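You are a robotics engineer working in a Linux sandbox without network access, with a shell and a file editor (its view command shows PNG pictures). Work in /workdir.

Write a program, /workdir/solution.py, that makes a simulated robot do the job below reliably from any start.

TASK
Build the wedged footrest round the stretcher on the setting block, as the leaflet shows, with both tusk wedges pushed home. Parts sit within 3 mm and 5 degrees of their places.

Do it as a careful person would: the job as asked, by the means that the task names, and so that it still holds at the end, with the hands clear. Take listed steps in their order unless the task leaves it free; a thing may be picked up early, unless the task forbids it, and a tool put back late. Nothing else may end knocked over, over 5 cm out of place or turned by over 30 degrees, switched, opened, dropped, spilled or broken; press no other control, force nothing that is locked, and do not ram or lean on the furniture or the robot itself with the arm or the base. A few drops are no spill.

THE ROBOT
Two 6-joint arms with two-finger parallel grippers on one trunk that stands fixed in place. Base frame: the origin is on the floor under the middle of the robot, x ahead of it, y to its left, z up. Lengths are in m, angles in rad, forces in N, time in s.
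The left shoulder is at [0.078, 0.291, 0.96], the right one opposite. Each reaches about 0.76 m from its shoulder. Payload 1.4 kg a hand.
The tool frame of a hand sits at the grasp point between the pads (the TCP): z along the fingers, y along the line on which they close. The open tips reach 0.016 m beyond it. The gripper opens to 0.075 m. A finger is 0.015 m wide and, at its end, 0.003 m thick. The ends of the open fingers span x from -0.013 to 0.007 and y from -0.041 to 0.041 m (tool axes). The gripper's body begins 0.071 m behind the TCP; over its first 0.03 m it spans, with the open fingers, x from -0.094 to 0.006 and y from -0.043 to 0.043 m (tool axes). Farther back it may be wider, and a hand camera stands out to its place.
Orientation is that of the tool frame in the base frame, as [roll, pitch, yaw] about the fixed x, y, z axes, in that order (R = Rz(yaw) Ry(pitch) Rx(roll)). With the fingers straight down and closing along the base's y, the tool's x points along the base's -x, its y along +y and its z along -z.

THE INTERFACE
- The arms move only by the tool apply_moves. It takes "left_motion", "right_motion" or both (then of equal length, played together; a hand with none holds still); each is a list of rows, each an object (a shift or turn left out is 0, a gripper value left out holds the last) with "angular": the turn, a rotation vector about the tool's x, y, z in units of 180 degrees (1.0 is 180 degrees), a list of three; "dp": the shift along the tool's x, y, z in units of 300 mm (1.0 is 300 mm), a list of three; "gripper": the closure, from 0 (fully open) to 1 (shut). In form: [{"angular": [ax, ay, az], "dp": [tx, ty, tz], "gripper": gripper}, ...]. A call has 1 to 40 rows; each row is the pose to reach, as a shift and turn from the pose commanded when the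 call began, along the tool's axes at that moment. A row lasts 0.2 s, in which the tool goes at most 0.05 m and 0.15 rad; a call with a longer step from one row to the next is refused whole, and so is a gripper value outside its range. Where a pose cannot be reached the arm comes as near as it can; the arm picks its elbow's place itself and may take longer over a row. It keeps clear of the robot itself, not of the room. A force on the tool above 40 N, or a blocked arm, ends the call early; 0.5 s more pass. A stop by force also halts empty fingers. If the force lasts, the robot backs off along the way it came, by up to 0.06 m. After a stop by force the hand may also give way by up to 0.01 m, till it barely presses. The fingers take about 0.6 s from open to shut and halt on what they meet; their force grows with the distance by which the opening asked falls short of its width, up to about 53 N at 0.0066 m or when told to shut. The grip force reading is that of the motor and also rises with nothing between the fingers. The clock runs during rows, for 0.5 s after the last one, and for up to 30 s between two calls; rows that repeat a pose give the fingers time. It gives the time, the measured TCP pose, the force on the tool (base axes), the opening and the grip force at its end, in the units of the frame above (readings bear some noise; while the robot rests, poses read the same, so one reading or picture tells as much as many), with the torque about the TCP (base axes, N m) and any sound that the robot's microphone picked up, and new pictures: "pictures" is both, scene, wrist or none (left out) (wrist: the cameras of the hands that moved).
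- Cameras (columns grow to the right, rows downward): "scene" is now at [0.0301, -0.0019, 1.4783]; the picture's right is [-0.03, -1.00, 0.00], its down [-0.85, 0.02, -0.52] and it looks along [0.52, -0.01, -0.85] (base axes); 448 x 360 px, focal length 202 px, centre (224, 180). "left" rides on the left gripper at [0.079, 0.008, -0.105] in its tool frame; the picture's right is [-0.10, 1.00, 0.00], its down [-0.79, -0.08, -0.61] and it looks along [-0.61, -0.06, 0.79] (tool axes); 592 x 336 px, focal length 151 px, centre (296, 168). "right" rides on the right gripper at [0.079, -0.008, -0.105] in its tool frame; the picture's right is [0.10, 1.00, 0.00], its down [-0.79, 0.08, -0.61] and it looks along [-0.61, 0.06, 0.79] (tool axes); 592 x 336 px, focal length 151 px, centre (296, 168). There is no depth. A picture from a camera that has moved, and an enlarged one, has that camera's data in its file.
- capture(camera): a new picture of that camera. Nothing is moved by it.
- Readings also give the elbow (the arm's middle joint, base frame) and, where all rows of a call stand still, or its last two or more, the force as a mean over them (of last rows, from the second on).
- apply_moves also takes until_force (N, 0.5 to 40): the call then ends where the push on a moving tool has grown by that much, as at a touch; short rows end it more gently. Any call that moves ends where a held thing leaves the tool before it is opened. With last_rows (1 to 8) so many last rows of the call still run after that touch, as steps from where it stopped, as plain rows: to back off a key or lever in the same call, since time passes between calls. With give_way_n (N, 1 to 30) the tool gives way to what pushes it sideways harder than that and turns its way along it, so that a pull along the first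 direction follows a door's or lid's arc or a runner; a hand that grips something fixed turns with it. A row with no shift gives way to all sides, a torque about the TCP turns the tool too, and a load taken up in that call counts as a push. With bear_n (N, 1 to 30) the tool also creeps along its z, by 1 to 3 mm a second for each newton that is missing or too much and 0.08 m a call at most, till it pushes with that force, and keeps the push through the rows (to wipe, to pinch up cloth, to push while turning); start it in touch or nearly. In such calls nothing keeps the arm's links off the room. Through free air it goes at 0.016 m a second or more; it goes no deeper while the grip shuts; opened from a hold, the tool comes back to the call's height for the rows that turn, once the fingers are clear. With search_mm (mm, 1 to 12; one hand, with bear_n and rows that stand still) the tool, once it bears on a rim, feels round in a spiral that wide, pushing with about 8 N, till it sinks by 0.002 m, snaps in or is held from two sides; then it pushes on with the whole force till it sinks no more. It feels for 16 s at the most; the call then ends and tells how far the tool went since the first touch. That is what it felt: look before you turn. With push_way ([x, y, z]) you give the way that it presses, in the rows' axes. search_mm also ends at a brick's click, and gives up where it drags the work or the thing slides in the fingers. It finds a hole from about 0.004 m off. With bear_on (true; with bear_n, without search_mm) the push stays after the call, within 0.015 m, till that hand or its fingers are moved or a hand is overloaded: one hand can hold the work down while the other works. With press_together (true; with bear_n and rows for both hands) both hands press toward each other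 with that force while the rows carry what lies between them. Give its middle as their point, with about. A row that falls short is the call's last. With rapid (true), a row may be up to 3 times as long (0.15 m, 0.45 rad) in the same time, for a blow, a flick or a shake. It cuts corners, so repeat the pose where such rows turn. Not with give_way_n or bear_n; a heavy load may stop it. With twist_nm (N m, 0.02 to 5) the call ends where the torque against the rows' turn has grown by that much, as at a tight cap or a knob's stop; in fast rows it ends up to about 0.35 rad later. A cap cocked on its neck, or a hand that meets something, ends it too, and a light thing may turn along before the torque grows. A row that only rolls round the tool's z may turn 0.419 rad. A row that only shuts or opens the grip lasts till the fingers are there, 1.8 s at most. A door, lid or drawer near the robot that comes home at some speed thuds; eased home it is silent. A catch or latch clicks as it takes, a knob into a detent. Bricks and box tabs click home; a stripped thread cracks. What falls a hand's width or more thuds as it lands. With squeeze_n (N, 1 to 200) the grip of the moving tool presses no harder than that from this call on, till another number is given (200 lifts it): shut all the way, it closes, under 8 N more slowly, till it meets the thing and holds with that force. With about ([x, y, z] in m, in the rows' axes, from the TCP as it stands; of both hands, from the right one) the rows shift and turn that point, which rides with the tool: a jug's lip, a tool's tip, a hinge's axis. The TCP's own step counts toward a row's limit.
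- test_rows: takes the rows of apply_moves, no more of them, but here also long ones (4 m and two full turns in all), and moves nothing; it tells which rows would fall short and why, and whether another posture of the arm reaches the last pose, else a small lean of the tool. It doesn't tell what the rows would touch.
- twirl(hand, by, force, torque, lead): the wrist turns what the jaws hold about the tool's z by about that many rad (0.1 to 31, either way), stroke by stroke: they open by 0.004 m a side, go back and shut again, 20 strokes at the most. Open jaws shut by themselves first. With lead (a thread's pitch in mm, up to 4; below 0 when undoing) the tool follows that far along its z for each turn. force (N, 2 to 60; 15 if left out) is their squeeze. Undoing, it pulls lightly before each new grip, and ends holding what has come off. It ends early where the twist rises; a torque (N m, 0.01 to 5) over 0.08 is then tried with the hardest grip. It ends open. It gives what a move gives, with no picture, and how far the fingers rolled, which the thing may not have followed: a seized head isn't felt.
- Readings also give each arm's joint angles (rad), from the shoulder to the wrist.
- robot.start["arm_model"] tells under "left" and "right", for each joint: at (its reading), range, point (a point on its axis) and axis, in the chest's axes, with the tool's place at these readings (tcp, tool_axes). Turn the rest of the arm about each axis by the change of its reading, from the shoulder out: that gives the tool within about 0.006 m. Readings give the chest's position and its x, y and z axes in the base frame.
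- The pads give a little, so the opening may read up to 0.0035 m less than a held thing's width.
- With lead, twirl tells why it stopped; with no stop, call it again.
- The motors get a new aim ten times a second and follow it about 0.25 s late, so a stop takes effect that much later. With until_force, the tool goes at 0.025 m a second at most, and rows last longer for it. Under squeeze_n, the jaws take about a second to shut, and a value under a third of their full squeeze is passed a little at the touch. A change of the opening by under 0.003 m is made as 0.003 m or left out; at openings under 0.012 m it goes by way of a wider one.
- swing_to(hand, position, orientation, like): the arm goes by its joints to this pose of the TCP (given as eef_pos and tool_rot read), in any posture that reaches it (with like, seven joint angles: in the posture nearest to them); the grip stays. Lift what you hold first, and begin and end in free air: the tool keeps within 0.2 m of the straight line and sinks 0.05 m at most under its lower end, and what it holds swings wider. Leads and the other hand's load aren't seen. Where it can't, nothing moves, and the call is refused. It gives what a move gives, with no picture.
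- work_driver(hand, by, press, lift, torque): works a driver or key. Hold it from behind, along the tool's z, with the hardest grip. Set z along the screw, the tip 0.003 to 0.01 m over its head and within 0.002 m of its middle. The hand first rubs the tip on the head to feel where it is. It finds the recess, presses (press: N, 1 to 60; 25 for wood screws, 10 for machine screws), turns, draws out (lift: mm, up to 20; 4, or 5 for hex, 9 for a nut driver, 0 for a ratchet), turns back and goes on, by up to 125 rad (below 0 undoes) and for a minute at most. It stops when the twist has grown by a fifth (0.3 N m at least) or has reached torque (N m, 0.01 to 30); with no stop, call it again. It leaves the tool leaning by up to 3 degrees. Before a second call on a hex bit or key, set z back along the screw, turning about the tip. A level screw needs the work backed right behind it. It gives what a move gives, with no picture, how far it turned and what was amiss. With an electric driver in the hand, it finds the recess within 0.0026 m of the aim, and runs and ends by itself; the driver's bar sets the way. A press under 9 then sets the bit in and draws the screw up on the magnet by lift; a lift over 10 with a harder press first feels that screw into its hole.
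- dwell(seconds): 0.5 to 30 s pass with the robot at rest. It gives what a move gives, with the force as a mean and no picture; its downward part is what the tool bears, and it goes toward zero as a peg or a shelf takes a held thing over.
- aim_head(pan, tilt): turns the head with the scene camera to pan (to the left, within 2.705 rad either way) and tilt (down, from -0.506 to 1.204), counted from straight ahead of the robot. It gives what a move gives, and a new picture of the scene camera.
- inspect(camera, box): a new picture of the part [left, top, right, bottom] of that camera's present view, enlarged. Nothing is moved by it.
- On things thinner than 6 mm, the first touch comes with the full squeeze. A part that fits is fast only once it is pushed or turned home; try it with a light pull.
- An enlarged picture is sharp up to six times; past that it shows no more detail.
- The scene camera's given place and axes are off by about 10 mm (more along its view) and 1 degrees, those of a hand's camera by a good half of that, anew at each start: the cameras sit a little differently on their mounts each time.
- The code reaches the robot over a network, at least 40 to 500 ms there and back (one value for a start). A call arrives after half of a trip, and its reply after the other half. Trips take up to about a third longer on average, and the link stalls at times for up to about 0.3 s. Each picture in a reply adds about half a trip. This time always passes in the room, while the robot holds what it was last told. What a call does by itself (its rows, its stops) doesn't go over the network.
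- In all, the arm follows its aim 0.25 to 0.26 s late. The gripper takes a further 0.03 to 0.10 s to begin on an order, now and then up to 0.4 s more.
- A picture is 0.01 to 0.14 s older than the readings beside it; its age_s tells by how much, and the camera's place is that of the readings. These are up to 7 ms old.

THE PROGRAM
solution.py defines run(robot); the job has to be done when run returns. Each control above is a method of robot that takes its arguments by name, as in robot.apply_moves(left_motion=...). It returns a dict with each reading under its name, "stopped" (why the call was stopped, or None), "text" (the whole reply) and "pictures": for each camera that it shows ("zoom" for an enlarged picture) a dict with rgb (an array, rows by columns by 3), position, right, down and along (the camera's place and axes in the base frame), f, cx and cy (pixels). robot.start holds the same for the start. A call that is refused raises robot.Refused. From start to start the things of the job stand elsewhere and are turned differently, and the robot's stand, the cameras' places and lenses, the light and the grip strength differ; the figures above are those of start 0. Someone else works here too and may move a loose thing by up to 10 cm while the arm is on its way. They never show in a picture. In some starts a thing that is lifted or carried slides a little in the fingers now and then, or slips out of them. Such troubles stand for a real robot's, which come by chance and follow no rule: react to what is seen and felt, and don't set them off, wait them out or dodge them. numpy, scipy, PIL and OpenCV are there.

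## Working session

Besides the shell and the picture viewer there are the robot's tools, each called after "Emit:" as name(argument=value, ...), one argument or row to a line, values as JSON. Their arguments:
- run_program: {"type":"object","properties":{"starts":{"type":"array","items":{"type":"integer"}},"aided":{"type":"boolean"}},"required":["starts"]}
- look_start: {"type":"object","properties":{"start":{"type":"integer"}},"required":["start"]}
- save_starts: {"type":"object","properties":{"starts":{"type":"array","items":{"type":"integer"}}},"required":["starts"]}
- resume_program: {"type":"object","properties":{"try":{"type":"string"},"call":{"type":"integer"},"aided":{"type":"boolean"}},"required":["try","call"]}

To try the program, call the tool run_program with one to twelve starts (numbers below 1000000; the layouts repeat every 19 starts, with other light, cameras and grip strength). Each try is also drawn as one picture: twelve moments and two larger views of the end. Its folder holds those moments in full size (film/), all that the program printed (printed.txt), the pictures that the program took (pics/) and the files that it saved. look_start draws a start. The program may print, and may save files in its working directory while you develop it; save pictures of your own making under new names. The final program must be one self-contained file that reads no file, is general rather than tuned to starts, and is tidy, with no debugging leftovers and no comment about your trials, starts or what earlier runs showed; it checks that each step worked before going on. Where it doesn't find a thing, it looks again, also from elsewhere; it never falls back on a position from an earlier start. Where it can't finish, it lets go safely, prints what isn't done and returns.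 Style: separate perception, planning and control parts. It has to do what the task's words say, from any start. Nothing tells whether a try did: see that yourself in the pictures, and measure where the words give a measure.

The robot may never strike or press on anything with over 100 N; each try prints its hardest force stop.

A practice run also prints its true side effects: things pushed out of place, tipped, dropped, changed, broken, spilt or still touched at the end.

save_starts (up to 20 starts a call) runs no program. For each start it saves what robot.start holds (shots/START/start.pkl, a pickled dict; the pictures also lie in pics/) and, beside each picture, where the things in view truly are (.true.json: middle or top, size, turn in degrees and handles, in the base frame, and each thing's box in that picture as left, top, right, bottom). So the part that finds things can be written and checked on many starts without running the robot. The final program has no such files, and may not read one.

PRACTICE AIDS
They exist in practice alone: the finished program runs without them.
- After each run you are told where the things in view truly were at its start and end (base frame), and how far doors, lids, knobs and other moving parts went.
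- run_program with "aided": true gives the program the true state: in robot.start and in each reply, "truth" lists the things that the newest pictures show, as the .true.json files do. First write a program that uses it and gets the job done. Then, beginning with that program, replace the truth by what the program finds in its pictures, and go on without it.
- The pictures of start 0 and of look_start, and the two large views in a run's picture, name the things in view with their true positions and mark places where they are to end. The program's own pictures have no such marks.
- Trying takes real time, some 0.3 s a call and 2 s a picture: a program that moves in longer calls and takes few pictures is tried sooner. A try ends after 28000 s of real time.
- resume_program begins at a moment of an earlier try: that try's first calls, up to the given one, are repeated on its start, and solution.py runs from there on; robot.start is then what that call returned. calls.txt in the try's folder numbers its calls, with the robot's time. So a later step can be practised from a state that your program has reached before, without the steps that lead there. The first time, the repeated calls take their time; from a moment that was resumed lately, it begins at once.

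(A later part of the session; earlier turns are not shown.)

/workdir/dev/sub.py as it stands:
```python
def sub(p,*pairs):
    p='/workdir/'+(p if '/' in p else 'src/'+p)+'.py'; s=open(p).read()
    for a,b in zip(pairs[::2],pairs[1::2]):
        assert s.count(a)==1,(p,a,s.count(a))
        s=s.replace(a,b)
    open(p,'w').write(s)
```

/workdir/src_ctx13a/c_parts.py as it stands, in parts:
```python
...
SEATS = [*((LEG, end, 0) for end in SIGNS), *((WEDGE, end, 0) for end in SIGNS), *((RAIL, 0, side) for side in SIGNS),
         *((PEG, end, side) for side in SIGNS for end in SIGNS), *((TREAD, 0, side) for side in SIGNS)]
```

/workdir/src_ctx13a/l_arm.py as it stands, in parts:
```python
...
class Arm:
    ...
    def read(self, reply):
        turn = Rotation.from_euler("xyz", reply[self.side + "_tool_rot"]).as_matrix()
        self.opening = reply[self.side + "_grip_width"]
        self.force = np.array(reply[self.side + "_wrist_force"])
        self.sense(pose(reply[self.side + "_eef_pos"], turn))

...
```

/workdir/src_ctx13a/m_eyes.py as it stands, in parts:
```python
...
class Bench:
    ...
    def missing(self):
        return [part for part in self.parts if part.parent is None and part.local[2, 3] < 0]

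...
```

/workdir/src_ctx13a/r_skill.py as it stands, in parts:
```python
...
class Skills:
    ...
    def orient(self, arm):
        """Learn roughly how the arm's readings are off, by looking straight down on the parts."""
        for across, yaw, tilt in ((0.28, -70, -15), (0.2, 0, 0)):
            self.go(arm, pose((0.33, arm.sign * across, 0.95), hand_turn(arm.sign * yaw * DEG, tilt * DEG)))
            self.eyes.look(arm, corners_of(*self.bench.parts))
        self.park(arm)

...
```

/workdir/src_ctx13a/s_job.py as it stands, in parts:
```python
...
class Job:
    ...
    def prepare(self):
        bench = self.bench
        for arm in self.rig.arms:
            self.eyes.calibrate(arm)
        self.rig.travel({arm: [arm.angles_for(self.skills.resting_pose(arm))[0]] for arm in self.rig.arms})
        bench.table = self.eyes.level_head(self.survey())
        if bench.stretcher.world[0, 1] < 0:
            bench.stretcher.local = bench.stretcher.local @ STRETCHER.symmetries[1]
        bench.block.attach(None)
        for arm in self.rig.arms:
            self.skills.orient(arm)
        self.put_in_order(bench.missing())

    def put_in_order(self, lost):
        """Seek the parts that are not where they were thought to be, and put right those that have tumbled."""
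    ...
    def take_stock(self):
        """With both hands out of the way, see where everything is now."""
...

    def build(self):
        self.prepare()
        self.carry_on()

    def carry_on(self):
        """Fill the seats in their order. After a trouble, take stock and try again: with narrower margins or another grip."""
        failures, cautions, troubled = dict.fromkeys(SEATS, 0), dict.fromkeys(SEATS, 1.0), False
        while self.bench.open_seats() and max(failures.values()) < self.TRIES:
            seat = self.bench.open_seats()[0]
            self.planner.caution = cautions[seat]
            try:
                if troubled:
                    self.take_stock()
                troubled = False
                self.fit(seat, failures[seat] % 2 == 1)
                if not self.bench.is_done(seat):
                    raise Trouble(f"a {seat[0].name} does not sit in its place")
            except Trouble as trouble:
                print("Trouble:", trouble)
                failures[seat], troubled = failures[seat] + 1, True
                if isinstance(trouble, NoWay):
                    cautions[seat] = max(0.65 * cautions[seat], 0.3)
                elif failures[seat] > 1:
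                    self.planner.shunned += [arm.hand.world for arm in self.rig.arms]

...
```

```bash
cd /workdir; cat src/r_skill.py
```

```text
# ======================================================================================
# Control: taking, carrying and seating parts
# ======================================================================================

class Skills:
    PECKS = np.array([[(0, 0), (0, 0)], [(0, 0.9), (0, -0.9)], [(0.9, 0), (-0.9, 0)], [(1.2, 1.5), (-1.2, -1.5)], [(0, 0), (0, 0)]]) * MM
    FREE_LAG = np.r_[np.array([4, 5, 7]) * MM, np.full(3, 1 * DEG)]

    def __init__(self, rig, bench, eyes, planner):
        self.rig, self.bench, self.eyes, self.planner = rig, bench, eyes, planner

    def go(self, arm, tool, opening=None):
        route = self.planner.route(arm, tool, max(arm.opening, opening or 0))
        self.rig.travel({arm: route}, opening)

    def go_over(self, arm, tool, height, opening=None, top=TRAVEL_HEIGHT):
        """To the upper end of the way that leads down to the tool pose. The other hand makes room if it can."""
        other = self.rig.other(arm)
        if other.held is None:
            self.park(other)
        self.go(arm, self.planner.climb(arm, tool, [height * Z], top)[-1], opening)

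    @staticmethod
    def resting_pose(arm):
        reading = pose((0.15, arm.sign * 0.55, 1.0), hand_turn(arm.sign * 60 * DEG, 0))
        return arm.frames(arm.chain.solve(reading)[0])[6]

    def is_parked(self, arm):
        return np.linalg.norm(difference(self.resting_pose(arm), arm.hand.world)[:3]) < 0.05

    def park(self, arm):
        if not self.is_parked(arm):
            self.go(arm, self.resting_pose(arm))

    def orient(self, arm):
        """Learn roughly how the arm's readings are off, by looking straight down on the parts."""
        for across, yaw, tilt in ((0.28, -70, -15), (0.2, 0, 0)):
            self.go(arm, pose((0.33, arm.sign * across, 0.95), hand_turn(arm.sign * yaw * DEG, tilt * DEG)))
            self.eyes.look(arm, corners_of(*self.bench.parts))
        self.park(arm)

    def visit(self, arm, tool, task):
        """Do a task with the arm's camera at this lookout."""
        self.go(arm, tool, FULL_OPENING)
        self.eyes.look(arm, corners_of(*(part for part in self.bench.parts if part.world[2, 3] > 0)))
        result = task(arm)
        self.park(arm)
        return result

    def seek(self, part):
        """Find a part that may have been moved or may have fallen.

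        The likeliest spot on the maps is looked at closely from two sides. If the part isn't there, a hand's camera
        adds a map of what the scene camera doesn't see.
        """
        bench, eyes, table = self.bench, self.eyes, self.bench.table
        known = [thing for thing in bench.things() if not any(thing.rides_on(other) for other in bench.parts if other.doubted)]
        things, maps = known + bench.with_riders(part), [table]
        part.attach(None)
        hints = [(part.kind.proper, home.world) for home in bench.homes(part)]
        if part not in bench.missing():
            hints += [(part.kind, shifted(part.local, free_fall(apply(part.local, part.shape.skin), known)))]
        part.become(part.kind.proper)
        part.local = NOWHERE
        hidden = self.planner.lookouts(table.points(TABLE)[table.covered(bench.parts, TABLE)][::23], 4)
        for lookout in itertools.chain([None], hidden):
            if lookout:
                maps.append(self.visit(*lookout, eyes.map_table))
            if part.kind not in IN_HOLDER:
                find_parts(maps, [part], things)
            guesses = [(part.kind, part.local), *hints, *guesses_for(maps, part.kind, known)]
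            if contest(maps[-1].tiles, part, guesses, things)[0] > 0:
                spot, middle, part.local = corners_of(part), part.local[:3, 3], NOWHERE
                near = [guess for guess in guesses if np.linalg.norm(guess[1][:3, 3] - middle) < 50 * MM]

                def close_view(arm):
                    return eyes.kept(eyes.view_of(arm, spot, 15))

                views = [close_view(None), self.visit(*next(self.planner.lookouts(spot, 1)), close_view)]
                merit, share = contest(views, part, near, things)
                if merit > 40 and share > Eyes.SURE:
                    bench.enter(part)
                    return
            part.become(part.kind.proper)
            part.local = NOWHERE
        raise Trouble(f"a {part.name} is not to be seen")

    def see(self, arm, focus, close=(), **options):
        lost = self.eyes.look(arm, focus, close, **options)
        if lost is None:
            raise Trouble(f"the {arm.side} camera does not show what it should")
        for part in lost:
            part.doubted = True
        if lost:
            raise Trouble(f"the {lost[0].name} is not where it was")

    def follow(self, arm, corners):
        """Along the corners: slowly while near things, faster on the last stretch."""
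        arm.lag = np.zeros(6)
        for corner in corners[:-1]:
            self.rig.move({arm: corner}, 6 * MM)
        self.rig.move({arm: corners[-1]}, 20 * MM)

    def settle(self, arm, tool, tolerance, shake=1.0):
        """To the tool pose through free air, and again till the hand is on the upright line through it."""
        for attempt in range(5):
            self.rig.move({arm: tool}, 5 * MM, shake=shake)
            arm.lag = np.clip(arm.lag, -self.FREE_LAG, self.FREE_LAG)
            error = arm.hand.world[:3, 3] - tool[:3, 3]
            if arm.miss(tool) < tolerance and abs(error[2]) < 2.5 * MM:
                break
            if np.linalg.norm(error) > (12 if attempt else 25) * MM:
                raise Trouble(f"something is in the way of the {arm.side} hand")

    def grasp(self, move):
        """Find the part from above, go down to it and shut the fingers on it."""
        arm, part, kind = move.arm, move.part, move.part.kind
        base, planned = part.parent or part, part.world

        def tool(height=0):
            return shifted(part.world @ move.take, (height - 1.5 * MM * (kind is not kind.proper)) * Z)

        def look(doubt, close=()):
            self.see(arm, corners_of(base, part), close, doubts={base: doubt, part: doubt})
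            if np.abs(corners_of(part) - apply(planned, kind.shape.box_corners())).max() > 12 * MM:
                raise Trouble(f"the {kind.name} has been moved")

        self.go_over(arm, tool(), 30 * MM, kind.opening)
        look(3)
        above = corners_of(part)[:, 2].max() - apply(tool(), 16 * MM * Z)[2]
        self.rig.move({arm: tool(above + 12 * MM)}, 15 * MM)
        look(1, [corners_of(part)] * (base is not part))
        self.settle(arm, tool(above + 6 * MM), 2 * MM, shake=0)
        for tolerance in np.array([1.5, 2.5, 3, 3]) * MM:
            self.rig.move({arm: tool()}, 5 * MM, shake=0.8)
            if max(arm.miss(tool()), abs(arm.hand.world[2, 3] - tool()[2, 3])) < tolerance:
                break
        if arm.hand.world[2, 3] > tool(4 * MM)[2, 3]:
            raise Trouble(f"the fingers do not get down to the {kind.name}")
        self.shut(arm, part, part.kind)

    def shut(self, arm, part, kind):
        """Shut the fingers on the part, which rides in the hand from then on, flat between the pads."""
        self.rig.set_opening([arm], 0)
        if not -4.5 * MM < arm.opening - kind.width < 2 * MM:
            raise Trouble(f"the fingers missed the {kind.name}")
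        part.become(kind)
        arm.origin = Frame(part.local, parent=part.parent) if isinstance(part.parent, Part) else Frame(part.world)
        part.attach(arm.hand)
        across = part.local[:3, :3] @ kind.across
        if kind is PEG:
            across = unit(Y - part.local[:3, 2] * part.local[1, 2])
        local = turned_about(part.local, np.zeros(3), np.cross(across, Y) * np.sign(across[1]))
        part.local, part.tumbled = shifted(local, -apply(local, kind.holds[0])[1] * Y), kind is not kind.proper
        arm.held = part

    def pick(self, move):
        arm, part = move.arm, move.part
        self.grasp(move)
        hanging = arm.hand.world[2, 3] - corners_of(part)[:, 2].min()
        top = max(TRAVEL_HEIGHT, TABLE + 0.095 + hanging)
        self.follow(arm, self.planner.climb(arm, arm.hand.world, move.way_out, top)[1:])
        self.see(arm, corners_of(part))

    def stand_up(self, move, meeting, grip):
        """Lift a fallen part and pass it to the other hand, which takes it the usual way and puts it down upright."""
        giver, taker, part = move.arm, self.rig.other(move.arm), move.part

        def tool(back):
            return part.world @ inverse(part.kind.axes) @ grip @ pose(-back * Z)

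        self.pick(move)
        self.go(giver, meeting @ inverse(move.take) @ inverse(part.local))
        self.see(giver, corners_of(part))
        self.go(taker, tool(BACK_OFF), part.kind.proper.opening)
        for back in (BACK_OFF, 35 * MM):
            self.settle(taker, tool(back), 2 * MM, shake=0)
            self.see(taker, corners_of(part), doubts={part: 2}, slack=2, scene=True)
        self.settle(taker, tool(25 * MM), 1.5 * MM)
        self.settle(taker, tool(0), 1.5 * MM)
        self.shut(taker, part, part.kind.proper)
        giver.held = None
        self.rig.set_opening([giver], giver.opening + 10 * MM)
        self.rig.move({giver: giver.hand.world @ pose(-BACK_OFF * Z)}, 8 * MM)
        self.park(giver)
        self.see(taker, corners_of(part), doubts={part: 2})
        self.deliver(self.planner.plan_return(taker))

    def release(self, arms, parent=None):
        """Stop pushing, then open the fingers a little."""
        opening = max(arm.opening for arm in arms) + 8 * MM
        for arm in arms:
            arm.held.attach(parent)
            arm.held, arm.lag = None, np.zeros(6)
        self.rig.move({arm: arm.hand.world for arm in arms}, 5 * MM, HELD)
        self.rig.set_opening(arms, opening)

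    def withdraw(self, arm):
        self.follow(arm, self.planner.climb(arm, arm.hand.world, [30 * MM * Z])[1:])

    def stand(self, arm, place, anchor=None):
        """Bring the held part down on the table at the place, which may be given in an anchor's axes."""
        part = arm.held
        near = [part, anchor] if anchor else [part]

        def tool(height=0):
            return shifted((anchor.world @ place if anchor else place) @ inverse(part.local), height * Z)

        self.go_over(arm, tool(), 30 * MM, top=tool(0.09)[2, 3])
        self.see(arm, corners_of(*near))
        self.rig.move({arm: tool(16 * MM)}, 10 * MM)
        self.see(arm, corners_of(*near), scene=bool(anchor))
        self.settle(arm, tool(5 * MM), 1.2 * MM)
        for _ in range(4):
            self.rig.move({arm: tool(-2 * MM)}, 3 * MM, shake=0.8)
            if arm.hand.world[2, 3] < tool(1 * MM)[2, 3]:
                break

    def leave_on_table(self, arm):
        part = arm.held
        self.release([arm])
        part.local = upright((*part.local[:2, 3], part.kind.lies_at), yaw_of(part.local))
        self.withdraw(arm)

    def deliver(self, move):
        if move.base:
            self.insert(move)
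        else:
            self.stand(move.arm, move.goal)
            self.leave_on_table(move.arm)
            self.see(move.arm, corners_of(move.part), doubts={move.part: 3})

    def retire(self, arm):
        """Whatever went before: leave the arm parked, with nothing in its hand."""
        part = arm.held
        if part:
            self.rig.set_opening([arm], 0)
        if part and arm.opening < part.kind.width - 4.5 * MM:
            part.attach(None)
            arm.held, part.doubted = None, True
        elif part and self.bench.is_engaged(part):
            self.release([arm], self.bench.stretcher)
        elif part and corners_of(part)[:, 2].min() < TABLE + 7 * MM:
            self.leave_on_table(arm)
        elif not part and arm.opening > 3 * MM and not self.is_parked(arm):
            self.rig.set_opening([arm], min(arm.opening + 6 * MM, FULL_OPENING))
        if arm.held or arm.hand.world[2, 3] < TRAVEL_HEIGHT - 10 * MM:
            self.withdraw(arm)
        if arm.held:
            self.deliver(self.planner.plan_return(arm))
        self.park(arm)

    def give_up(self, arm):
        """Leave the hand empty and clear. If all else fails, set what it holds on whatever is right below."""
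        try:
            self.retire(arm)
        except Trouble:
            with contextlib.suppress(Trouble):
                if arm.held:
                    points = np.vstack([apply(thing.world, thing.shape.skin) for thing in (arm.held, arm.camera, *arm.grip_parts())])
                    below = [thing for thing in self.bench.things() if not thing.rides_on(arm.hand)]
                    self.rig.move({arm: shifted(arm.hand.world, free_fall(points, below))}, 4 * MM)
            with contextlib.suppress(Trouble):
                if arm.held:
                    arm.held.doubted = True
                    self.release([arm])
                self.withdraw(arm)
                self.park(arm)

    def leg_tool(self, arm, seat, out):
        """The tool pose with the held leg so far out from its seat."""
        return self.bench.stretcher.world @ shifted(seat, np.sign(seat[0, 3]) * out * X) @ inverse(arm.held.local)

    def leg_error(self, arm, seat):
        """How far the held leg is from its seat: outward, across and upward."""
        error = apply(inverse(self.bench.stretcher.world), arm.held.world[:3, 3]) - seat[:3, 3]
        return error * (np.sign(seat[0, 3]), 1, 1)

    def slide(self, tools, squeeze=0, free=LEVEL):
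        """Move legs that stand on the table, bearing on it lightly and toward the stretcher's middle."""
        middle = self.bench.stretcher.world[:3, 3]
        forces = {arm: -0.7 * Z + squeeze * unit((middle - arm.held.world[:3, 3]) * (1, 1, 0)) for arm in tools}
        for arm, tool in tools.items():
            if arm.hand.world[2, 3] > tool[2, 3] + 1 * MM:
                arm.lag[2] = max(arm.lag[2] - 1.5 * MM, -8 * MM)
        self.rig.move(tools, 3 * MM, free, forces, shake=1)

    def thread_leg(self, arm, seat):
        """Stand the held leg before the tenon and slide it over the tenon's end."""
        stretcher, leg = self.bench.stretcher, arm.held
        if leg is self.bench.occupant((LEG, np.sign(seat[0, 3]), 0)):
            if self.leg_error(arm, seat)[0] < 47 * MM:
                return
        else:
            self.stand(arm, shifted(seat, np.sign(seat[0, 3]) * LEG_RUN * X), stretcher)
        for _ in range(5):
            self.slide({arm: self.leg_tool(arm, seat, 56 * MM)})
            self.see(arm, corners_of(leg, stretcher), slack=1.5, scene=True)
            for _ in range(5):
                _, across, up = self.leg_error(arm, seat)
                if abs(across) < 0.7 * MM and up < 1 * MM:
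                    break
                self.slide({arm: self.leg_tool(arm, seat, 55 * MM)})
            if self.leg_error(arm, seat)[2] > 2.5 * MM:
                raise Trouble("something is under a leg")
            for out in (50, 45, 40):
                self.slide({arm: self.leg_tool(arm, seat, out * MM)})
            self.see(arm, corners_of(leg, stretcher), doubts={stretcher: 4}, slack=1.5, scene=True)
            if self.leg_error(arm, seat)[0] < 47 * MM:
                return
            arm.lag[:2] = 0
        raise Trouble("a leg does not go on its tenon")

    def close_legs(self, seats):
        """Both hands slide their legs up to the shoulders and leave the stretcher in the middle of its block."""
        stretcher, block = self.bench.stretcher, self.bench.block.world
        legs, ends = [arm.held for arm in seats], np.sign([seat[0, 3] for seat in seats.values()])
        axis, astray = block[:3, 0], np.zeros(2)

        def tools(out):
            drift = apply(inverse(block), stretcher.world[:3, 3])[0]
            return {arm: shifted(self.leg_tool(arm, seat, out), -(drift + offset) * axis)
                    for (arm, seat), offset in zip(seats.items(), astray)}

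        def measure():
            places = self.eyes.along_block(legs)
            astray[:] = places - [apply(inverse(block), leg.world[:3, 3])[0] for leg in legs]
            return places * ends - abs(place_of(LEG, 1)[0, 3])

        for out in np.array([28, 16, 7]) * MM:
            if any(self.leg_error(arm, seat)[0] > out for arm, seat in seats.items()):
                self.slide(tools(out))
        for arm in seats:
            self.see(arm, corners_of(arm.held, stretcher), doubts={stretcher: 4}, slack=1.5, scene=True)
        measure()
        self.slide(tools(3 * MM))
        for attempt in range(6):
            for _ in range(2):
                self.slide(tools(0), 2 + 0.5 * attempt)
                common = np.mean([arm.lag[:3] @ axis for arm in seats])
                for arm in seats:
                    arm.lag[:3] += (common - arm.lag[:3] @ axis) * axis
            outs = measure()
            if outs.sum() < 1.5 * MM and np.ptp(outs) < 1.8 * MM:
                break
        for arm in seats:
            self.see(arm, corners_of(arm.held, stretcher), doubts={stretcher: 4}, slack=2, scene=True)
        self.release(list(seats), stretcher)
        for arm in seats:
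            self.withdraw(arm)
            self.see(arm, corners_of(*legs), doubts={leg: 3 for leg in legs}, scene=True)

    def peck(self, arm, tool, gate, offset, look):
        """Lower the held part on the opening at the gate's height. Tells whether it went in."""
        for _ in range(3):
            self.settle(arm, tool(gate + 4 * MM, offset), 0.9 * MM)
            look()
            if arm.miss(tool(gate + 4 * MM, offset)) < 2.5 * MM:
                break
        if arm.miss(tool(gate + 4 * MM, offset)) > 0.9 * MM:
            self.settle(arm, tool(gate + 4 * MM, offset), 0.9 * MM)
        for depth, shake in ((8, 1), (12, 1.6)):
            self.rig.move({arm: tool(gate - depth * MM, offset)}, 2.5 * MM, 0.5 * LEVEL, shake=shake)
            if arm.hand.world[2, 3] < tool(gate - 4.5 * MM)[2, 3]:
                return True
        return False

    def sink(self, arm, tool, gates, look):
        """Lower the held part through its gates. If it keeps landing on a rim, draw it straight out and begin anew.

        A rail first straddles the legs beside their notches, which sets it right lengthwise.
        """
        besides = np.array([(0, 0 if gate == gates[-1] else -9 * MM) for gate in gates])
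        for offsets in self.PECKS:
            if all(any(self.peck(arm, tool, gate, beside + offset, look) for offset in offsets)
                   for gate, beside in zip(gates, besides)):
                return
            arm.lag = np.zeros(6)
            self.rig.move({arm: shifted(arm.hand.world, (tool(gates[0] + 8 * MM) - arm.hand.world)[2, 3] * Z)}, 4 * MM, shake=0.6)
        raise Trouble(f"the {arm.held.name} does not go into its seat")

    def drive(self, arm, seat, tool, look):
        """Bear down on the part in the seat, harder and harder, till it is home."""
        for force in (2.5, 3.7, 5, 6.5, 8.5, 11) if seat[0] is WEDGE else (3, 7, 12):
            self.rig.move({arm: tool(0)}, 6 * MM, 0.5 * LEVEL, {arm: -force * Z}, shake=0.6)
            look(slack=1.5)
            if self.bench.height_in(seat) < 0.7 * MM:
                break

    def recentre(self, arm):
        """If the footrest has crept along its block, draw it back by the held part, which sits in it."""
        stretcher, axis = self.bench.stretcher, self.bench.block.world[:3, 0]
        astray = self.eyes.along_block([stretcher])[0]
        way = -np.sign(astray)
        tool = shifted(arm.hand.world, -astray * axis)
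        for force in np.arange(1, 7, 0.3) if abs(astray) > 1.4 * MM else ():
            self.rig.move({arm: tool}, 5 * MM, HELD, {arm: way * force * axis}, shake=0.8)
            if way * self.eyes.along_block([stretcher])[0] > -0.7 * MM:
                break

    def insert(self, move):
        """Lower the held part into its seat, let go of it and see that it is down."""
        arm, part, kind, base, place = move.arm, move.part, move.part.kind, move.base, move.place
        pivot = place[:3, 3] + (move.gates[0] + kind.shape.low[2]) * Z
        lean = move.lean @ base.world[:3, :3]

        def tool(height, offset=(0, 0)):
            raised = turned_about(shifted(place, np.r_[offset, height]), pivot, lean)
            entry = self.bench.entry(move.seat, height) if move.seat else np.zeros(6)
            return base.world @ stepped(raised, entry) @ inverse(part.local)

        def look(**options):
            site = apply(base.world @ place, kind.shape.box_corners())
            close = [np.vstack([site, corners_of(part)])] * (kind in (WEDGE, PEG))
            self.see(arm, corners_of(part, *self.bench.with_riders(base)), close, **{"scene": True, **options})

        self.go_over(arm, shifted(tool(move.drop), move.aside), move.gates[0] - move.drop + 14 * MM)
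        look(scene=False)
        self.rig.move({arm: shifted(tool(move.gates[0] + 12 * MM), move.aside)}, 6 * MM)
        self.sink(arm, tool, move.gates, look)
        self.rig.move({arm: tool(move.drop or -4 * MM)}, 4 * MM, 0.5 * LEVEL, shake=1)
        if kind is WEDGE and move.seat and not move.drop:
            self.drive(arm, move.seat, tool, look)
        if kind in (RAIL, TREAD) and move.seat[2] < 0:
            self.recentre(arm)
        self.release([arm], base)
        part.local = place
        self.withdraw(arm)
        look(doubts={part: 3, base: 2})

    def press(self, seat, arm, stance):
        """Push down with the shut fingertips on the part in the seat. The stance is the tool's pose on it."""
        part = self.bench.occupant(seat)

        def tool(height):
            return shifted(part.world @ stance, height * Z)

        def look(**options):
            self.see(arm, corners_of(part, *self.bench.fitted(LEG)), [corners_of(part)], doubts={part: 2}, **options)

        self.go_over(arm, tool(0), 30 * MM, 0)
        look()
        self.settle(arm, tool(22 * MM), 2 * MM, shake=0)
        look(scene=True)
        if self.bench.height_in(seat) > 1 * MM:
            self.settle(arm, tool(5 * MM), 1.2 * MM)
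            self.rig.move({arm: tool(-5 * MM)}, 3 * MM, 0.5 * LEVEL, shake=1)
            self.drive(arm, seat, tool, look)
            self.rig.move({arm: tool(0)}, 8 * MM, HELD)
        self.withdraw(arm)
        look(scene=True)
```

```bash
cd /workdir; python3 - <<'E'
exec(open('dev/sub.py').read())
sub('s_job','''            self.skills.orient(arm)
        self.put_in_order(bench.missing())
''','''            self.skills.orient(arm)
''','''    def build(self):
        self.prepare()
        self.carry_on()

''','''    def build(self):
        self.prepare()
        self.carry_on(lambda: self.put_in_order(self.bench.missing()))

''','''    def carry_on(self):
''','''    def carry_on(self, first=None):
''','''        failures, cautions, troubled = dict.fromkeys(SEATS, 0), dict.fromkeys(SEATS, 1.0), False
''','''        failures, cautions = dict.fromkeys(SEATS, 0), dict.fromkeys(SEATS, 1.0)
''','''                if troubled:
                    self.take_stock()
                troubled = False
''','''                if first:
                    first()
                first = None
''','''            except Trouble as trouble:
                print("Trouble:", trouble)
                failures[seat], troubled = failures[seat] + 1, True
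''','''            except (Trouble, ValueError) as trouble:
                print("Trouble:", trouble)
                failures[seat], first = failures[seat] + 1, self.take_stock
''','''    except Trouble as trouble:
        print("Trouble:", trouble)
    finally:
''','''    except (Trouble, ValueError) as trouble:
        print("Trouble:", trouble)
    finally:
''')
E
cat dev/dbg.py | head -120; cat src/p_plan.py | head -5; grep -n "bare" src/*.py
```

```text
import sys as _sys, traceback as _tb
_G={}
def _overlay(fit,view):
    im=view.rgb[...,::-1].copy()
    for e in fit.edges:
        if e.view is view and hasattr(e,'found'):
            for p,ww in zip(e.pixels,e.misses(1.2)[1]):
                cv2.circle(im,(int(p[0]*16),int(p[1]*16)),14,(0,200,0) if ww>0.45 else (255,0,255),-1,cv2.LINE_AA,4)
    return im
def _six(d): return np.round(np.r_[d[:3]*1e3,d[3:]/DEG],1)
def _wrap(cls,name,before=None,after=None):
    f=getattr(cls,name)
    def g(self,*a,**k):
        c=before(self,*a,**k) if before else None
        r=f(self,*a,**k)
        if after: after(self,r,c,*a,**k)
        return r
    setattr(cls,name,g)
def _n(): return len(_G['rec'].log)-1
def _save(fit,tag=''):
    ims=[_overlay(fit,v) for v in fit.views]; h=max(i.shape[0] for i in ims)
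    cv2.imwrite(f'ov_{_n():04d}{tag}.jpg',np.hstack([np.pad(i,((0,h-i.shape[0]),(0,0),(0,0))) for i in ims]),[cv2.IMWRITE_JPEG_QUALITY,85])
def _after_look(self,lost,t0,arm,*a,**k):
    fit=self.last
    _save(fit)
    _G.setdefault('looks',[]).append(dict(n=_n(),arm=arm.side,hand=arm.hand.local,mount=arm.camera.local,opening=arm.opening,head=stepped(self.head.local,fit.unknowns[self.head]@fit.state[fit.part_of(self.head)]) if self.head in fit.unknowns else None,
        cams=['scene' if v.camera is self.head else 'hand' for v in fit.views],screens=[[f.world for f in a.all_parts()] for a in self.rig.arms],
        parts=[(p.name,p.world,'hand' if p.parent is arm.hand else 'other' if p.parent is not None and not isinstance(p.parent,Part) else p.parent and p.parent.name) for p in self.bench.parts]))
    sup=' '.join(f'{p.name[:3]}:{fit.support(p)[0]:.2f}/{fit.support(p)[1]}' for p in fit.things if fit.support(p)[1])
    mv=' '.join(f'{f.name[:3]}{_six(difference(f.local,fit.starts[f]))}' for f in fit.unknowns if f.name and np.abs(_six(difference(f.local,fit.starts[f]))).max()>1.2)
    print(f'[{_n()}] look {arm.side[0]} hand{_six(difference(arm.hand.local,fit.starts[arm.hand]))} {sup} | {mv} {'LOST '+str([p.name for p in lost]) if lost else ''} ({_time.time()-t0:.1f}s)')
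_wrap(Eyes,'look',lambda *a,**k:_time.time(),_after_look)
def _after_move(self,r,c,tools,*a,**k):
    if _G.get('moves'): print(f'[{_n()}]   move',*[f'{arm.side[0]} err{_six(difference(arm.hand.world,t))} lag{_six(arm.lag)}' for arm,t in tools.items()])
_wrap(Rig,'move',None,_after_move)
_wrap(Rig,'set_opening',None,lambda s,r,c,arms,o:print(f'[{_n()}] opening',o,[a.opening for a in arms]))
_wrap(Eyes,'calibrate',None,lambda s,r,c,arm:print('mount',arm.side,_six(difference(arm.camera.local,arm.given_mount))))
def _after_plan(self,m,t0,*a,**k):
    part=m.part
    if _G.get('quiet') or not m: return
    t=m and m.part.world@m.grip; g=m and m.goal@m.grip
    print(f'[{_n()}] plan',part.name,np.round(part.world[:3,3]*1e3),m and (m.arm.side,np.round(m.grip[:3,3]*1e3),'tilt',round(np.arctan2(-t[2,0],-t[2,2])/DEG),'yaw',round(yaw_of(t@pose(turn=POINTING_DOWN))/DEG),round(yaw_of(g@pose(turn=POINTING_DOWN))/DEG),'lean',round(np.linalg.norm(m.lean)/DEG),len(m.way_out),'drop',round(m.drop*1e3)),f'({_time.time()-t0:.1f}s)')
_wrap(Job,'choose',lambda *a,**k:_time.time(),_after_plan)
def _after_along(self,r,c,parts): _save(self.last); print(f'[{_n()}] along',np.round(r*1e3,1),'est',[round(apply(inverse(self.bench.block.world),p.world[:3,3])[0]*1e3,1) for p in parts],[round(self.last.support(p)[0],2) for p in parts],_truth('leg board'))
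_wrap(Eyes,'along_block',None,_after_along)
def _truth(name):
    for l in _G['rec'].log[::-1]:
        if l['r'].get('pictures') and 'truth' in l['r']: return [[round(c*1e3) for c in t['centre']]+[t['yaw'],t['tilt']] for t in l['r']['truth'] if t['name']==name]
def _say(cls,name): _wrap(cls,name,lambda s,*a,**k:print(f'[{_n()}] >>',name,*[getattr(x,'side',None) or getattr(x,'name',None) or (round(x*1e3) if isinstance(x,float) else '') for x in a]))
for _f in 'seek stand_up stand thread_leg close_legs sink peck press retire deliver drive recentre'.split(): _say(Skills,_f)
_wrap(Eyes,'map_table',None,lambda s,T,c,arm=None:(print(f'[{_n()}] map',arm and arm.side),cv2.imwrite(f'map_{_n():04d}.jpg',np.hstack([np.clip(T.colours(TABLE)[...,::-1],0,255),np.repeat(255*(T.wood(TABLE)*T.top)[...,None],3,2)])[::-1,::-1].astype(np.uint8))))
_wrap(Job,'put_in_order',None,lambda s,*a:print(f'[{_n()}] found',' '.join(f'{p.name[0]}({p.world[0,3]*1e3:.0f},{p.world[1,3]*1e3:.0f},{yaw_of(p.world)/DEG:.0f})' for p in s.bench.parts if p.parent is None)))
_contest=contest
def contest(views,part,guesses,things):
    t0=_time.time(); r=_contest(views,part,guesses,things); w=part.world@inverse(part.kind.axes)
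    print(f'[{_n()}] contest',part.name,len(guesses),np.round(r,2),'kind',([part.kind.proper]+part.kind.proper.fallen).index(part.kind),np.round(w[:3,3]*1e3),'tilt',round(np.arccos(np.clip(w[2,2],-1,1))/DEG),f'({_time.time()-t0:.0f}s)')
    if len(views)==2 and r[0]>0: _save(Fit(views,[part],{part:any_way(part,0.1)},things,3).refine((3,)),'c')
    return r
_wrap(Skills,'seek',None,lambda s,r,c,p:print('   sought',p.name,'tumbled',p.tumbled,p.parent and p.parent.name,_truth([n for n,k in KINDS.items() if k is p.kind.proper][0])))
_say(Job,'take_stock'); _say(Job,'shift')
_wrap(Planner,'plan_press',None,lambda s,r,c,*a:print('   press with',r[0].side,'tilt',round(np.arctan2(-r[1][2,0],-r[1][2,2])/DEG)))
def _after_fit(self,r,c,seat,afresh):
    kind,end,side=seat
    p=min(self.bench.fitted(kind),key=lambda p:self.bench.misfit(p,place_of(kind,end,side))[0]); d,a=self.bench.misfit(p,place_of(kind,end,side))
    print(f'[{_n()}] FITTED',kind.name,end,side,np.round((p.local[:3,3]-place_of(kind,end,side)[:3,3])*1e3,1),round(a/DEG,1),f'{_time.time()-_G["t0"]:.0f}s',_truth('tusk wedge') if kind is WEDGE else '')
_wrap(Job,'fit',None,_after_fit)
def _dump(job,*a,**k):
    b=job.bench; fr=[*b.parts,*[a.hand for a in job.rig.arms]]
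    _G.setdefault('states',[]).append(dict(n=_n(),parts=[(p.local,None if p.parent is None else fr.index(p.parent)) for p in b.parts],block=b.block.local,home=b.holder_home,bare=None if b.table.bare is None else b.table.bare.astype(np.float16),
        leaflets=[(l.local,l.shape.skin) for l in b.leaflets],head=job.eyes.head.local,
        arms=[dict(state=a.state,covariance=a.covariance,reading=a.reading,opening=a.opening,mount=a.camera.local,rest=a.rest,rest_place=a.rest_place) for a in job.rig.arms]))
    _pickle.dump(_G['states'],open('states.pkl','wb'))
_wrap(Job,'fit',_dump); _wrap(Job,'take_stock',_dump)
KINDS={'leg board':LEG,'tenoned stretcher':STRETCHER,'notched rail':RAIL,'tread board':TREAD,'peg holder':HOLDER,'tusk wedge':WEDGE,'walnut peg':PEG}
_run=run
def run(robot):
    _sys.stdout=open('dbg.txt','w',buffering=1); _G['rec']=R=Rec(robot); _G['moves']=SHOW_MOVES; t=_G['t0']=_time.time()
    try: _run(R)
    except Exception: print(_tb.format_exc())
    finally:
        R.save(); _pickle.dump(_G.get('snaps',[]),open('snaps.pkl','wb')); _pickle.dump(_G.get('looks',[]),open('looks.pkl','wb')); print('END',_n(),round(_time.time()-t))
def _snap(self,arm,focus,close=(),doubts=None,**k):
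    b=self.bench; fr=[*b.parts,*[a.hand for a in self.rig.arms]]
    _G.setdefault('snaps',[]).append(dict(n=_n(),arm=arm.side,focus=focus,close=close,doubts={b.parts.index(p):v for p,v in (doubts or {}).items()},k=k,head=self.head.local,
        parts=[(p.local,None if p.parent is None else fr.index(p.parent)) for p in b.parts],
        arms=[dict(state=a.state,covariance=a.covariance,reading=a.reading,opening=a.opening,mount=a.camera.local,rest=a.rest,rest_place=a.rest_place,held=a.held and b.parts.index(a.held)) for a in self.rig.arms]))
_wrap(Eyes,'look',_snap)


# ======================================================================================
# Planning: grips and ways
# ======================================================================================
src/e_survey.py:29:        self.layers, self.gains, self.bare = {}, [1.0], None
src/e_survey.py:93:    def mark_bare(self, parts):
src/e_survey.py:94:        """For each cell, how far it is from where the table isn't seen to be bare. The parts don't count."""
src/e_survey.py:97:        self.bare = cv2.distanceTransform(np.pad(free[1:-1, 1:-1], 1), cv2.DIST_L2, 3) * self.CELL
src/p_plan.py:261:        Pegs and wedges go into the holder, other parts on the bare table, clear of all things and of the
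src/p_plan.py:277:        on_table = nudge | (table.bare[cells[..., 1], cells[..., 0]].min(axis=1) > 15 * MM)
src/s_job.py:49:        bench.table.mark_bare(bench.parts)
```

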